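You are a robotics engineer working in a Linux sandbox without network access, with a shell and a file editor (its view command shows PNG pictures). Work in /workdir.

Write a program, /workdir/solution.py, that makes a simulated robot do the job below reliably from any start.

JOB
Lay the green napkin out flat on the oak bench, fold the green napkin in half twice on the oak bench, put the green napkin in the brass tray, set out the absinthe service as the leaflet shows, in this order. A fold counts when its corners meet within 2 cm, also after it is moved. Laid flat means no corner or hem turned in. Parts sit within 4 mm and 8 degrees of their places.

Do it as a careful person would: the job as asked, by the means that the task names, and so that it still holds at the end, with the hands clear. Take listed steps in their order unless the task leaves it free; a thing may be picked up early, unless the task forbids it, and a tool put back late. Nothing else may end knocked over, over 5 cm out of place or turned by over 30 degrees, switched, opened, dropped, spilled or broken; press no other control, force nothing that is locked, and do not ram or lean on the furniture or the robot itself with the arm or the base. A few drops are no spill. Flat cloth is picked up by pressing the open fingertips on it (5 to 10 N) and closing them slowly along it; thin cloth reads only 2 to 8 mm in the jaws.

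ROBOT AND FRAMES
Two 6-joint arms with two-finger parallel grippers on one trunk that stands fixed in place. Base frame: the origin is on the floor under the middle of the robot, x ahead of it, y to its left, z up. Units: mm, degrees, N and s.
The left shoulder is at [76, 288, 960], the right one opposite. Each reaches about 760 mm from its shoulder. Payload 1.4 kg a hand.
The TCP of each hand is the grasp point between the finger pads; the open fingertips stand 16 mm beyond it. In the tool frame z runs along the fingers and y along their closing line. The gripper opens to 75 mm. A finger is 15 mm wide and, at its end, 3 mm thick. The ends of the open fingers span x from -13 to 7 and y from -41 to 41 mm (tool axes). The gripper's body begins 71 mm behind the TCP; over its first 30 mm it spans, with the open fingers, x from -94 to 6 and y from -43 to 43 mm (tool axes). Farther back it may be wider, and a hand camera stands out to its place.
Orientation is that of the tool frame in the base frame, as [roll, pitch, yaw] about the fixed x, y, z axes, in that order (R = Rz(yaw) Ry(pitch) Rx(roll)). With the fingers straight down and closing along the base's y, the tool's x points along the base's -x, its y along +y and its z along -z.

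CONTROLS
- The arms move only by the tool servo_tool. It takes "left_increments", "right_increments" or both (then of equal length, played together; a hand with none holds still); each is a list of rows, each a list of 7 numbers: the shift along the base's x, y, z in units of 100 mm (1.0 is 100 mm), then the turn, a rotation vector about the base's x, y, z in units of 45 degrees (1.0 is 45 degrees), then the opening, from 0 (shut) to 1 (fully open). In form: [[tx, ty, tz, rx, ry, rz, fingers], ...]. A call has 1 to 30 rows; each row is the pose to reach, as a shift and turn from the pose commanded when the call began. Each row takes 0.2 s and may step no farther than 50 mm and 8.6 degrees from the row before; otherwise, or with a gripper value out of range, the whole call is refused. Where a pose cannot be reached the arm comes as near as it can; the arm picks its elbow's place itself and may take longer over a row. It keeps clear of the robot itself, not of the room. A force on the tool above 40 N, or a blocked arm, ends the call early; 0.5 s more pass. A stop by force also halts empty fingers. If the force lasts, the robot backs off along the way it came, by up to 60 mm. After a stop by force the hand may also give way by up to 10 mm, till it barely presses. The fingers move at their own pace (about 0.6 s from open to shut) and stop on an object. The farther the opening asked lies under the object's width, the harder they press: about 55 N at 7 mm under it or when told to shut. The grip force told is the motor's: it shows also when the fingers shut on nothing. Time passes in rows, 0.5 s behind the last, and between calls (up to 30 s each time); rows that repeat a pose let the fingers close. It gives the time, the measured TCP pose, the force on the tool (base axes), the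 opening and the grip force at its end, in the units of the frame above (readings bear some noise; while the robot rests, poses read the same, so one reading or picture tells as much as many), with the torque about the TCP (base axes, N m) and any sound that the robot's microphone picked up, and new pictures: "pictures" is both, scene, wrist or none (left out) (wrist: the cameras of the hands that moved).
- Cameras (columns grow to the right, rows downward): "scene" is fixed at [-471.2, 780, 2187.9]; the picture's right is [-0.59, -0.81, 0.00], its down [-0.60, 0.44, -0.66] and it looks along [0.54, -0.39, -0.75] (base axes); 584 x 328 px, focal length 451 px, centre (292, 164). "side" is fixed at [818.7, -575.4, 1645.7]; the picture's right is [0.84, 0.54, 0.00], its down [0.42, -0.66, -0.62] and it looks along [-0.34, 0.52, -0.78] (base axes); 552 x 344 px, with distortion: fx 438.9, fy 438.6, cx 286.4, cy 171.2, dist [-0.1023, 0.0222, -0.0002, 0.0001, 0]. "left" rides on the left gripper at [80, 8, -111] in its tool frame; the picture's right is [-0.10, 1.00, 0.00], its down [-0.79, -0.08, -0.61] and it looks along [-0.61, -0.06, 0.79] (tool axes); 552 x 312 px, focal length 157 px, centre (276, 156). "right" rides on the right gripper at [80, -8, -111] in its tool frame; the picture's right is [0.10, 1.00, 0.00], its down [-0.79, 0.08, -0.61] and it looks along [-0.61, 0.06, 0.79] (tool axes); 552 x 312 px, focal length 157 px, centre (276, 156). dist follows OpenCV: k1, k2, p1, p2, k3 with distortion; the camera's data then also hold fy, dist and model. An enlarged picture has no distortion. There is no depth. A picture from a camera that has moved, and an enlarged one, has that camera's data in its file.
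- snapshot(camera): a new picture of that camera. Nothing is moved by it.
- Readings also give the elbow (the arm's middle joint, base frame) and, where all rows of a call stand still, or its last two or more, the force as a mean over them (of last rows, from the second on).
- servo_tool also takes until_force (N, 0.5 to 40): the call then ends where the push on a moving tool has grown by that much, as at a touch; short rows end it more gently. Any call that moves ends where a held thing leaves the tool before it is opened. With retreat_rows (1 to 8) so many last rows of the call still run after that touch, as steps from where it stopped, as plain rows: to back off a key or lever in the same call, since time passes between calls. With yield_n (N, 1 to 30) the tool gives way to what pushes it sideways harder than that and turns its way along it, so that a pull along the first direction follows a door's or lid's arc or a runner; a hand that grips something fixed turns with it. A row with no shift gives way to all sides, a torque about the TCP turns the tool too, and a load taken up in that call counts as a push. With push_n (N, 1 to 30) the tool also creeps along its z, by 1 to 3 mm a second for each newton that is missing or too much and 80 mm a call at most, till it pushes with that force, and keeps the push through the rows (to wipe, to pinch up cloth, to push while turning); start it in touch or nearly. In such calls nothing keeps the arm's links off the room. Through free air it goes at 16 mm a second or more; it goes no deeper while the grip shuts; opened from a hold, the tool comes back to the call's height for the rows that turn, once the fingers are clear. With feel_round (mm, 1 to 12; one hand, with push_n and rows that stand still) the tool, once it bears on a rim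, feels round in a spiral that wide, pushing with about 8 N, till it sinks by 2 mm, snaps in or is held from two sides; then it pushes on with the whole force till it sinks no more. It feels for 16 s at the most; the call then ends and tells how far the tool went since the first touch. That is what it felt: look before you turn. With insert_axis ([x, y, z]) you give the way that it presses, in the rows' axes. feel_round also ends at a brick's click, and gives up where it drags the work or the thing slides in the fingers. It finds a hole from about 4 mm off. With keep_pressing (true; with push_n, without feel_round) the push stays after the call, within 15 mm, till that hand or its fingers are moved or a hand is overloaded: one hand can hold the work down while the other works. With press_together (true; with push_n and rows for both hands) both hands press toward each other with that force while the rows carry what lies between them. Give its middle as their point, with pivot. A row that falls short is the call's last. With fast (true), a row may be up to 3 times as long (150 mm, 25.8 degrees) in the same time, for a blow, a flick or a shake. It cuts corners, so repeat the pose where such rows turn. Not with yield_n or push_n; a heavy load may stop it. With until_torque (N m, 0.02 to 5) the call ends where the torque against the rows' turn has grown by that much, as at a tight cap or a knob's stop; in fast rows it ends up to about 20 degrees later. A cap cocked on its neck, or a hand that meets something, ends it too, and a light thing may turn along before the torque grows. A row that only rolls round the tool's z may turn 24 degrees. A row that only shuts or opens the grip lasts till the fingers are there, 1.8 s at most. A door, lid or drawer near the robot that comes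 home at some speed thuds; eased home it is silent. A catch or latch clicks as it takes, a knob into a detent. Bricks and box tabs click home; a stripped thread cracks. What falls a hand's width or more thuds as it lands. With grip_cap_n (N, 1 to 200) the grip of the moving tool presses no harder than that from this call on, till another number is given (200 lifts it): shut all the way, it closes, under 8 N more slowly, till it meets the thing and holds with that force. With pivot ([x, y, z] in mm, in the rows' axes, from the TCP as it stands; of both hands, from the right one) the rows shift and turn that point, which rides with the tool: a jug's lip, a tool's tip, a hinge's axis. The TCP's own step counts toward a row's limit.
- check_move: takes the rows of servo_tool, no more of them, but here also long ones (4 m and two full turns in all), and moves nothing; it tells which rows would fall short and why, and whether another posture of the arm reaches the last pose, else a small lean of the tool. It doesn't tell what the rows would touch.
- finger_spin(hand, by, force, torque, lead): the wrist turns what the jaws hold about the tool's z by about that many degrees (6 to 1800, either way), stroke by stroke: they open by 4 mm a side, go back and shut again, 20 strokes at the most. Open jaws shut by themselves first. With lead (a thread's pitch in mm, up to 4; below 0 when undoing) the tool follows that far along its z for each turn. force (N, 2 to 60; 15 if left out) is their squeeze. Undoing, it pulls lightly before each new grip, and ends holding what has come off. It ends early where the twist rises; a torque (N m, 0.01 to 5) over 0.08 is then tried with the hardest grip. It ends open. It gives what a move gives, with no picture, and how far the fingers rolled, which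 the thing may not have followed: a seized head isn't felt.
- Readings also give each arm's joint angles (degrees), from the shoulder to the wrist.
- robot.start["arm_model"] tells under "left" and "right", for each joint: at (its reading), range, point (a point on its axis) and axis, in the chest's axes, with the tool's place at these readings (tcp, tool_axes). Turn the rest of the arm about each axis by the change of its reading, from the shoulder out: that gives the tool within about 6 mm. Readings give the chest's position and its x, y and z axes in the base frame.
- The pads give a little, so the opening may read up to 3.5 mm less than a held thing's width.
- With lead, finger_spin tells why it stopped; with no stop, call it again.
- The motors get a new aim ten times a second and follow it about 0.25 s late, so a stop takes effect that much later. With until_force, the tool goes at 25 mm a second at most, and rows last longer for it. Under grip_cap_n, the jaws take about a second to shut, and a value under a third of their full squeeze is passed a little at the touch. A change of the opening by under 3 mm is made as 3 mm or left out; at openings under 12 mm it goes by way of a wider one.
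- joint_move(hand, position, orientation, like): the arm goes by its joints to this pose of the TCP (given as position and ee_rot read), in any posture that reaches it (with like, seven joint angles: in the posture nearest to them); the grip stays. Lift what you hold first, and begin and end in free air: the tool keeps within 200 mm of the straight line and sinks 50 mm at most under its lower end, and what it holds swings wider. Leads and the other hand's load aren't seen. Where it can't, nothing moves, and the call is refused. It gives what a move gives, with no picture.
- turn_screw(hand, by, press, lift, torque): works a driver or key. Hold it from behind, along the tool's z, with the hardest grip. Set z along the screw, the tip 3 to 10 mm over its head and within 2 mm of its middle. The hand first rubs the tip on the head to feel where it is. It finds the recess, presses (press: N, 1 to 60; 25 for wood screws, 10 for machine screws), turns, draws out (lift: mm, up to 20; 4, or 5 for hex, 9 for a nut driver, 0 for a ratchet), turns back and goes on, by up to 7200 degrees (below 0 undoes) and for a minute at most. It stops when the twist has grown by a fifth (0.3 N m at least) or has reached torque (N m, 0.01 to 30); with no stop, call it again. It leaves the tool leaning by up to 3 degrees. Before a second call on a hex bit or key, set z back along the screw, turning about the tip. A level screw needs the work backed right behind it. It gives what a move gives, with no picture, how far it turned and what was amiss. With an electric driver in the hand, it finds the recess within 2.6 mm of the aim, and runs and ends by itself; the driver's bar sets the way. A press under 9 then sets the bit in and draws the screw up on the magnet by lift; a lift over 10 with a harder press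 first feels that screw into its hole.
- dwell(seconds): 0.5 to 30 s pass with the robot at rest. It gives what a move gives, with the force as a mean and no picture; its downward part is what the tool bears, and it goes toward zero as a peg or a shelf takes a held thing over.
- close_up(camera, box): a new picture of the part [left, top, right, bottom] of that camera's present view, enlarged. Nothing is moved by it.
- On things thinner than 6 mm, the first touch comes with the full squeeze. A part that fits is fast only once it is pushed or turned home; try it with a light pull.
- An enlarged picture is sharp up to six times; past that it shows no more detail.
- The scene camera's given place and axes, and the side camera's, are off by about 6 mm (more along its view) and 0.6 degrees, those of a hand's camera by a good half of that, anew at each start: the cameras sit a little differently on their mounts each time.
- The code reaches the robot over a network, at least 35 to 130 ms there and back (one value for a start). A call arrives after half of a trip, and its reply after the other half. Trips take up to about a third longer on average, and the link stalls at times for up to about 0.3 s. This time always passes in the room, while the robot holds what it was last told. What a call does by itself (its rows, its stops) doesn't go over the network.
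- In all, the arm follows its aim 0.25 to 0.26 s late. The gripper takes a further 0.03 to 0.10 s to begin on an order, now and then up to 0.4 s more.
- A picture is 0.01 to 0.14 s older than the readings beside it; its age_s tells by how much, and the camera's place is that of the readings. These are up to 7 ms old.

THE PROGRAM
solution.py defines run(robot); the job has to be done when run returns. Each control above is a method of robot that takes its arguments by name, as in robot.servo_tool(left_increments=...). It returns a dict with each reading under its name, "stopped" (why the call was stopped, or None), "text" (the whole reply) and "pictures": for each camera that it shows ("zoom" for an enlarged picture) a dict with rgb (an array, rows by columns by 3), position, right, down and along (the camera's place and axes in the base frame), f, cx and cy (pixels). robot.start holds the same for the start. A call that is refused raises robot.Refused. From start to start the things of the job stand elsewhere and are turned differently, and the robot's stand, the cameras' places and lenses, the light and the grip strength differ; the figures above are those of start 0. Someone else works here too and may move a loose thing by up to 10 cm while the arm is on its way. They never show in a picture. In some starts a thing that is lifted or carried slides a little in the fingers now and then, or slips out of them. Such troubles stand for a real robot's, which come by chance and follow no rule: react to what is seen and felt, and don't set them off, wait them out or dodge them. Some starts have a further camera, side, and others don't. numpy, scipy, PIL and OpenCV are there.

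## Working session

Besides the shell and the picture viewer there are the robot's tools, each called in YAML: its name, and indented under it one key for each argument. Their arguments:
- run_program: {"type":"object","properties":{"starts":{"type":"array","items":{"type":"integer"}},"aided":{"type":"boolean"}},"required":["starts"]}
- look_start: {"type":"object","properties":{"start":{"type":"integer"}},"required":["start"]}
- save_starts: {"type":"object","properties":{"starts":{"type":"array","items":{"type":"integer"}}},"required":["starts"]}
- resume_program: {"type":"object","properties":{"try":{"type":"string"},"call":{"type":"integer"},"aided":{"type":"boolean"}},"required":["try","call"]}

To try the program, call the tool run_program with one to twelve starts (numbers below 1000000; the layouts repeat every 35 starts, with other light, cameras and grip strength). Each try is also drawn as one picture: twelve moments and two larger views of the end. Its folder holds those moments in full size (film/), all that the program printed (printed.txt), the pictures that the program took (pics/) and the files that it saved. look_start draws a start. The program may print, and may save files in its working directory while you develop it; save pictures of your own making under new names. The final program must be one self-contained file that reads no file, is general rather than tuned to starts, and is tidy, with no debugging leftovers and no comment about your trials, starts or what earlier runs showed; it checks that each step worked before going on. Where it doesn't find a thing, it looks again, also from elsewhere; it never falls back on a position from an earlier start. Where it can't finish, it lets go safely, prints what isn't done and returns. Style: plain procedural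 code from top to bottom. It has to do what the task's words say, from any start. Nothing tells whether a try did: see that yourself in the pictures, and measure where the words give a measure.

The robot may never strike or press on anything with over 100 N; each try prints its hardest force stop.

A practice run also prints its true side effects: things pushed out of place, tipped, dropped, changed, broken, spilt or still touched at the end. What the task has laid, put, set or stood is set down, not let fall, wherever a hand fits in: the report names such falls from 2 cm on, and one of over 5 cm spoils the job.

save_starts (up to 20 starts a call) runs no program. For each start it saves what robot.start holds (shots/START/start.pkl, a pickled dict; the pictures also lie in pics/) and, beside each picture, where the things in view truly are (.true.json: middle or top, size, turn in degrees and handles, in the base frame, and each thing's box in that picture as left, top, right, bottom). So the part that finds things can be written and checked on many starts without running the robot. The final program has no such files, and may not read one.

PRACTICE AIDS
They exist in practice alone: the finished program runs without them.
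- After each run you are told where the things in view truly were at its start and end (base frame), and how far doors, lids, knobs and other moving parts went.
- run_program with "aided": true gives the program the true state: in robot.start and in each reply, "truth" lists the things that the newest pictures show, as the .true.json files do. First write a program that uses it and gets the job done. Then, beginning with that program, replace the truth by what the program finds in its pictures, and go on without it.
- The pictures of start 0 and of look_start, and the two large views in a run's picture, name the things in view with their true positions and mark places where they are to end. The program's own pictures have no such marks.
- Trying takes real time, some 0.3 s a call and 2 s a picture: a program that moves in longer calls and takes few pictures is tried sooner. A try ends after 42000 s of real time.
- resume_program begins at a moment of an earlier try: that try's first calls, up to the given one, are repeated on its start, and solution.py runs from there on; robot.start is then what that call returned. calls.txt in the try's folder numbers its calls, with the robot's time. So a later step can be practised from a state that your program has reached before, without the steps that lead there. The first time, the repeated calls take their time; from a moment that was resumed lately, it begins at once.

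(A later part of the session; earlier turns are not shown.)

```bash
cd /workdir; ls; ls dev dev/src; wc -l dev/src/*
```

```text
__pycache__
dev
pics
runs
shots
solution.py
start0
view
dev:
ba.py
ba2.py
base.py
both.py
bright.py
common.py
devlog.py
film.py
free.pkl
lib.py
m_cap.py
m_tmp.py
m_unfold.py
mk.sh
ortho.py
ortho2.py
osheet.py
plog.py
sheet.py
src
t1.py
t10.py
t11.py
t12.py
t13.py
t14.py
t15.py
t16.py
t17.py
t18.py
t19.py
t2.py
t3.py
t4.py
t5.py
t6.py
t7.py
t8.py
t9.py
tr0.pkl
tr1.pkl
tr2.pkl

dev/src:
00_head.py
10_arm.py
15_plan.py
20_cam.py
25_see_cloth.py
30_cloth.py
35_fold.py
   65 dev/src/00_head.py
  285 dev/src/10_arm.py
  151 dev/src/15_plan.py
  264 dev/src/20_cam.py
   99 dev/src/25_see_cloth.py
  189 dev/src/30_cloth.py
   78 dev/src/35_fold.py
 1131 total
```

```bash
cd /workdir/dev; cat src/00_head.py src/10_arm.py
```

```text
"""Spreads and folds the napkin, puts it in the tray and sets out the absinthe service.

Lengths are in mm, angles in degrees, places in the base frame.
"""
import cv2
import numpy as np
from scipy import ndimage
from scipy.optimize import least_squares
from scipy.spatial.distance import cdist
from scipy.spatial.transform import Rotation
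from scipy.stats import theilslopes

X, Y, Z = STILL = np.eye(3)
BENCH = 735.0
ARM = {}
JOB = {}


class Unfinished(Exception):
    """A step that could not be brought to its end."""


# ---------------------------------------------------------------- geometry

def unit(v):
    v = np.asarray(v, float)
    return v / np.maximum(np.linalg.norm(v, axis=-1, keepdims=True), 1e-12)


def length(v):
    return np.linalg.norm(v, axis=-1)


def turn(vector):
    """The rotation matrix of a rotation vector in degrees."""
    return Rotation.from_rotvec(np.radians(vector)).as_matrix()


def turn_of(matrix):
    return np.degrees(Rotation.from_matrix(matrix).as_rotvec())


def heading(v):
    return np.degrees(np.arctan2(v[1], v[0]))


def along(angle):
    angle = np.radians(angle)
    return np.stack([np.cos(angle), np.sin(angle), np.zeros_like(angle)], -1)


def wrap(angle, period=360):
    return (angle + period / 2) % period - period / 2


def at_height(point, z):
    return np.array([point[0], point[1], z], float)


def pointing(yaw=0.0, lean=0.0, lean_to=None):
    """Tool axes: fingers down and closing across `yaw`, their tips leant out towards `lean_to`."""
    axis = along((yaw if lean_to is None else lean_to) - 90)
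    return turn(axis * lean) @ turn(Z * yaw) @ np.diag([-1.0, 1.0, -1.0])


# ---------------------------------------------------------------- arm model

SIDE = {"left": 1.0, "right": -1.0}
SHOULDER = {hand: np.array([60.0, 300.0 * side, 960.0]) for hand, side in SIDE.items()}
UPPER_ARM, FOREARM, FOREARM_BEND, WRIST = 264.0, 252.2, 13.76, 74.0
HAND = np.array([44.0, 0.0, 166.3])
RANGE = np.array([[-148, 173], [-88, 118], [22, 175], [-88, 88], [2, 178], [-118, 118]], float)
SAG = np.array([0, 0.02, 0.04, 0.17, 0.3, 0])
BACKLASH = np.array([0.14, 0.1, 0.0, 0.12, 0.04, 0.08])
DRAG = np.array([1.0, 0.3, 0.3, 0.06, 0.08, 0.1])
STIFFNESS = np.radians([80, 80, 80, 10, 10, 10])
FULL_OPENING = 75.0


def other_hand(hand):
    return "left" if hand == "right" else "right"


def link_angles(q):
    return np.radians([q[..., 1], q[..., 1] + q[..., 2] - FOREARM_BEND, q[..., 1] + q[..., 2] + q[..., 3]])


def forward(hand, q):
    """Place and axes of the tool for one set of joint angles, or for many."""
    side, q = SIDE[hand], np.asarray(q, float)
    yaw = np.radians(-side * q[..., 0])
    upper, fore, wrist = link_angles(q)
    out = 20 + UPPER_ARM * np.sin(upper) + FOREARM * np.sin(fore) + WRIST * np.sin(wrist)
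    up = UPPER_ARM * np.cos(upper) + FOREARM * np.cos(fore) + WRIST * np.cos(wrist)
    axes = Rotation.from_euler("ZYX", np.stack([yaw, wrist, np.radians(side * (90 - q[..., 4]))], -1)).as_matrix()
    axes = axes @ turn(-side * q[..., 5:] * Z)
    return SHOULDER[hand] + np.stack([out * np.cos(yaw), out * np.sin(yaw), up], -1) + axes @ HAND, axes


def joints(hand, place, axes):
    """The joint angles for a tool pose; out of reach, the elbow comes out overstretched."""
    side = SIDE[hand]
    wrist = place - axes @ HAND - SHOULDER[hand]
    yaw = heading(wrist)
    x, _, z = (turn(Z * -yaw) @ axes).T
    pitch = np.arctan2(z[0], z[2]) % (2 * np.pi)
    out, up = length(wrist[:2]) - 20 - WRIST * np.sin(pitch), wrist[2] - WRIST * np.cos(pitch)
    stretch = (out ** 2 + up ** 2 - UPPER_ARM ** 2 - FOREARM ** 2) / (2 * UPPER_ARM * FOREARM)
    bend = np.arccos(np.clip(stretch, -1, 1))
    shoulder = np.degrees(np.arctan2(out, up) - np.arctan2(FOREARM * np.sin(bend), UPPER_ARM + FOREARM * np.cos(bend)))
    elbow = np.degrees(bend - max(0, stretch - 1)) + FOREARM_BEND
    normal = np.array([np.cos(pitch), 0, -np.sin(pitch)])
    return np.array([-side * yaw, shoulder, elbow, np.degrees(pitch) - shoulder - elbow,
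                     90 + side * np.degrees(np.arcsin(np.clip(z[1], -1, 1))),
                     side * np.degrees(np.arctan2(x @ np.cross(normal, z), x @ normal))])


def leeway(hand, place, axes):
    """How many degrees the tightest joint has left at this pose; below 0 it is out of reach."""
    q = joints(hand, place, axes) - ARM[hand]["offset"]
    return min((q - RANGE[:, 0]).min(), (RANGE[:, 1] - q).min())


def weight_on_joints(hand, q):
    """The torques (N m) that the arm's own weight puts on its joints."""
    upper, fore, wrist = np.sin(link_angles(q))
    tilt = np.radians(q[4] - 90)
    on_wrist = wrist * (1.05 + 0.62 * np.cos(tilt)) + 0.07 * np.cos(link_angles(q)[2]) * np.cos(np.radians(q[5]))
    on_elbow = on_wrist + 5.44 * fore
    return np.array([0, on_elbow + 8.93 * upper, on_elbow, on_wrist, -0.62 * np.sin(tilt) * -np.cos(link_angles(q)[2]), 0])


def push_on_joints(hand, q):
    """The torques (N m) that the motors need for the force that the tool is to exert."""
    return ARM[hand]["push"] @ slopes(hand, q)[:3] * np.degrees(0.001)


def slack(hand, q, way):
    """How far the links stand from their motors by sag and backlash, after moving that way."""
    weight = weight_on_joints(hand, q) - push_on_joints(hand, q)
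    return SAG * weight + BACKLASH * np.tanh((weight - DRAG * way) / (0.6 * DRAG))


def friction(hand, q):
    """How far each motor's order has to lead it, to move it backward and to move it forward."""
    usual = np.array([0.42, 0.35 + 0.11 * abs(weight_on_joints(hand, q)[1]), 0.95, 0.8, 0.8, 0.75])
    return ARM[hand]["friction"] * [-usual, usual]


# ---------------------------------------------------------------- moving

def read_pose(hand, reply):
    return np.array(reply[hand + "_position"]), Rotation.from_euler("xyz", reply[hand + "_ee_rot"], degrees=True).as_matrix()


def slopes(hand, q):
    """The tool's shift and turn for a degree of each joint."""
    (place, axes), (places, all_axes) = forward(hand, q), forward(hand, q + 0.01 * np.eye(6))
    return np.c_[places - place, turn_of(all_axes @ axes.T)].T / 0.01


def read_joints(hand, reply):
    """The motors' angles, from their own readings and the reading of the tool's pose together."""
    q = np.delete(reply[hand + "_joint angles"], 2)
    (place, axes), (read_place, read_axes) = forward(hand, q), read_pose(hand, reply)
    noise = np.array([0.12] * 3 + [0.04] * 3)
    table = slopes(hand, q) / noise[:, None]
    return q + np.linalg.solve(table.T @ table + np.eye(6) / 0.035 ** 2, table.T @ (np.r_[read_place - place, turn_of(read_axes @ axes.T)] / noise))


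def take_readings(reply):
    JOB["reply"] = reply
    for hand, arm in ARM.items():
        q = read_joints(hand, reply)
        step = q - arm["motors"]
        arm["way"] = np.clip(arm["way"] + np.where(abs(step) > 0.06, step, 0) / 0.16, -1, 1)
        arm["motors"], arm["opening"] = q, reply[hand + "_opening"]
    return reply


def wake(robot):
    """Sets up what is known of the arms before they have moved."""
    JOB.clear()
    JOB["robot"] = robot
    for hand in SIDE:
        model, camera = robot.start["arm_model"][hand], robot.start["pictures"][hand]
        axes = turn(turn_of(np.array(model["tool_axes"]).T))
        place = np.array(model["tcp"]) + robot.start["chest position"]
        q = read_joints(hand, robot.start)
        ARM[hand] = dict(motors=q, order=q, way=np.zeros(6), offset=np.zeros(6), aim=(place, axes), push=np.zeros(3), friction=np.ones((2, 6)),
                         grip=robot.start[hand + "_opening"], mount_error=np.zeros(6), lens=(camera["f"], np.array(camera["rgb"].shape[1::-1])),
                         mount=(axes.T @ (camera["position"] - place), axes.T @ camera_axes(camera)))
    take_readings(robot.start)


def true_joints(hand):
    arm = ARM[hand]
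    return arm["motors"] + arm["offset"] + slack(hand, arm["motors"], arm["way"])


def tool(hand):
    """Where the tool truly is."""
    return forward(hand, true_joints(hand))


def send(orders, grips, rest=3, **options):
    """Plays joint orders with their openings, for one hand or both, and rests so many rows. Returns the last reply."""
    robot, count = JOB["robot"], max(len(order) for order in orders.values()) + rest
    orders = {hand: np.array([ARM[hand]["order"], *order] + [order[-1]] * (count - len(order))) for hand, order in orders.items()}
    grips = {hand: np.array([ARM[hand]["grip"], *grip] + [grip[-1]] * (count - len(grip))) for hand, grip in grips.items()}
    parts = np.ones(count)
    limit = 2.9 if options.get("fast") else 0.96
    for hand, order in orders.items():
        places, axes = forward(hand, order)
        parts = np.max([parts, length(np.diff(places, axis=0)) / 50 / limit,
                        length(turn_of(axes[1:] @ axes[:-1].transpose(0, 2, 1))) / 8.6 / limit], axis=0)
    times = np.concatenate([k + np.arange(1, n + 1) / n for k, n in enumerate(np.ceil(parts).astype(int))])
    for first in range(0, len(times), 30):
        rows = {}
        for hand, arm in ((hand, ARM[hand]) for hand in orders):
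            table = np.c_[orders[hand], grips[hand]]
            table = np.stack([np.interp(times[first:first + 30], np.arange(count + 1), column) for column in table.T], 1)
            (place, axes), (places, all_axes) = forward(hand, arm["order"]), forward(hand, table[:, :6])
            rows[hand + "_increments"] = np.c_[(places - place) / 100, turn_of(all_axes @ axes.T) / 45,
                                               np.clip(table[:, 6] / FULL_OPENING, 0, 1)].tolist()
            arm["order"], arm["grip"] = table[-1, :6], table[-1, 6]
        reply = take_readings(robot.servo_tool(**rows, **options))
        if reply["stopped"] or "out of reach" in reply["text"]:
            for hand in orders:
                ARM[hand].update(order=ARM[hand]["motors"], aim=tool(hand), push=np.zeros(3))
            reply["stopped"] = reply["stopped"] or "out of reach"
            break
    return reply


def lead_of(hand):
    """By how much each motor's order lies ahead of it against the friction."""
    arm = ARM[hand]
    return arm["order"] - arm["motors"] - push_on_joints(hand, arm["motors"]) / STIFFNESS


def orders_for(hand, path, push=None):
    """The motor orders that take the links along a path of true joint angles, leading the friction.

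    The force that the tool exerts changes evenly to `push` on the way.
    """
    arm = ARM[hand]
    last, lead, way = true_joints(hand), lead_of(hand), arm["way"]
    orders = []
    for q, arm["push"] in zip(path, np.linspace(arm["push"], arm["push"] if push is None else push, len(path) + 1)[1:]):
        moves = abs(q - last) > 0.07
        way = np.where(moves, np.sign(q - last), way)
        lead = np.clip(np.where(moves, 9 * way, lead), *friction(hand, q))
        last = np.where(moves, q, last)
        order = q - arm["offset"] - slack(hand, q, way) + lead + push_on_joints(hand, q) / STIFFNESS
        orders.append(np.clip(order, RANGE[:, 0] - [0, 0, 4, 0, 0, 0], RANGE[:, 1] - 1))
    return orders


def line(start, end, step, count=None):
    """Poses along a straight line, the start left out."""
    spin = turn_of(end[1] @ start[1].T)
    count = count or max(1, int(np.ceil(max(length(end[0] - start[0]) / step, length(spin) / min(7.0, step / 3)))))
    return [(start[0] + (end[0] - start[0]) * k, turn(spin * k) @ start[1]) for k in np.arange(1, count + 1) / count]


def drive(paths, grip=None, push=None, free=True, **options):
    """Takes each hand through its true joint angles, one set a row, easing into the last.

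    A move that ends in free air tells how much friction the joints have.
    """
    starts = {hand: true_joints(hand) for hand in paths}
    paths = {hand: np.array([starts[hand], *path]) for hand, path in paths.items()}
    paths = {hand: [*path[1:-1], *(path[-1] - np.outer([0.45, 0.15, 0], path[-1] - path[-2]))] for hand, path in paths.items()}
    reply = send({hand: orders_for(hand, path, push) for hand, path in paths.items()},
                 {hand: [ARM[hand]["grip"] if grip is None else grip] * len(path) for hand, path in paths.items()}, **options)
    for hand, path in paths.items():
        travel = path[-1] - [starts[hand], *path][-5:][0]
        if free and not reply["stopped"]:
            share = np.where([travel < -0.7, travel > 0.7], np.clip(lead_of(hand) / friction(hand, path[-1]), 0.6, 1.5), 1)
            ARM[hand]["friction"] = np.clip(ARM[hand]["friction"] * share ** 0.4, 0.45, 1.9)
    return reply


def follow(paths, grip=None, **options):
    """Takes each hand through its list of true tool poses, one a row."""
    for hand, path in paths.items():
        ARM[hand]["aim"] = path[-1]
    return drive({hand: [joints(hand, *pose) for pose in path] for hand, path in paths.items()}, grip, **options)


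def move(hand, *stops, step=35, grip=None, **options):
    """Straight lines through stops, each a place or a (place, axes) pair."""
    path = [ARM[hand]["aim"]]
    for stop in stops:
        path += line(path[-1], stop if isinstance(stop, tuple) else (np.asarray(stop, float), path[-1][1]), step)
    return follow({hand: path[1:]}, grip, **options)


def settle(hand, within=1.0, tries=4):
    """Brings the joints that stuck short of the aim up to it anew, from above. Returns the miss."""
    goal = joints(hand, *ARM[hand]["aim"])
    for _ in range(tries):
        q = true_joints(hand)
        effect = slopes(hand, q) * (goal - q) * np.array([1, 1, 1, 1.2, 1.2, 1.2])[:, None]
        if length(effect.sum(1)) < within:
            break
        stuck = length(effect.T) > min(0.45 * within, 0.9 * length(effect.T).max())
        end = np.where(stuck, goal, q)
        back = end - stuck * np.where([0, 1, 1, 1, 0, 0], [0, 1, 1, -1, 0, 0], np.sign(goal - q))
        drive({hand: [back, back, back, (back + end) / 2, end]})
    return length(tool(hand)[0] - ARM[hand]["aim"][0])


def set_fingers(hands, opening, rows=1, **options):
    """Opens or shuts the fingers over so many rows while the arms keep their orders."""
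    hands = [hands] if isinstance(hands, str) else hands
    return send({hand: [ARM[hand]["order"]] * rows for hand in hands},
                {hand: list(np.linspace(ARM[hand]["grip"], opening, rows + 1)[1:]) for hand in hands}, **options)


# Balls, each a middle in the tool's axes and a radius, that cover the hand but for its fingertips.
HAND_BALLS = np.array([[-44, 0, -235, 84], [-44, 0, -166, 62], [-44, 0, -112, 42], [30, 0, -135, 22], [85, 0, -118, 30]]
                      + [[x, y, z, radius] for y in (-30, 30) for x, z, radius in ((-78, -87, 22), (-44, -87, 24), (-10, -87, 22), (-55, -55, 18),
                                                                                  (-20, -50, 24), (-12, -20, 18))], float)


def balls(hand, place, axes):
    """Balls that cover the hand and the forearm."""
    q = joints(hand, place, axes)
    upper, fore, _ = link_angles(q)
    out = along(-SIDE[hand] * q[0])
    elbow = SHOULDER[hand] + (20 + UPPER_ARM * np.sin(upper)) * out + UPPER_ARM * np.cos(upper) * Z
    forearm = elbow + np.outer(np.linspace(0, FOREARM, 5), np.sin(fore) * out + np.cos(fore) * Z)
    return np.r_[np.c_[place + HAND_BALLS[:, :3] @ axes.T, HAND_BALLS[:, 3]], np.c_[forearm, np.full(5, 60)]]


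def clearance(poses, posts=None):
    """The least room that the arms have, from each other, the trunk, the bench and these posts (x, y, radius, top)."""
    parts = [balls(hand, *pose) for hand, pose in poses.items()]
    every = np.concatenate(parts)
    posts = JOB.get("posts", []) if posts is None else posts
    room = min((length(np.maximum(every[:, [0, 2]] - (135, 823), 0)) - 75).min(), (every[:, 2] - every[:, 3]).min() - BENCH)
    if len(posts):
        posts = np.array(posts)
        gaps = np.maximum([cdist(every[:, :2], posts[:, :2]) - posts[:, 2], every[:, 2:3] - posts[:, 3]], 0)
        room = min(room, (np.hypot(*gaps) - every[:, 3:]).min())
    if len(parts) == 2:
        room = min(room, (cdist(parts[0][:, :3], parts[1][:, :3]) - parts[0][:, 3:] - parts[1][:, 3]).min())
    return room
```

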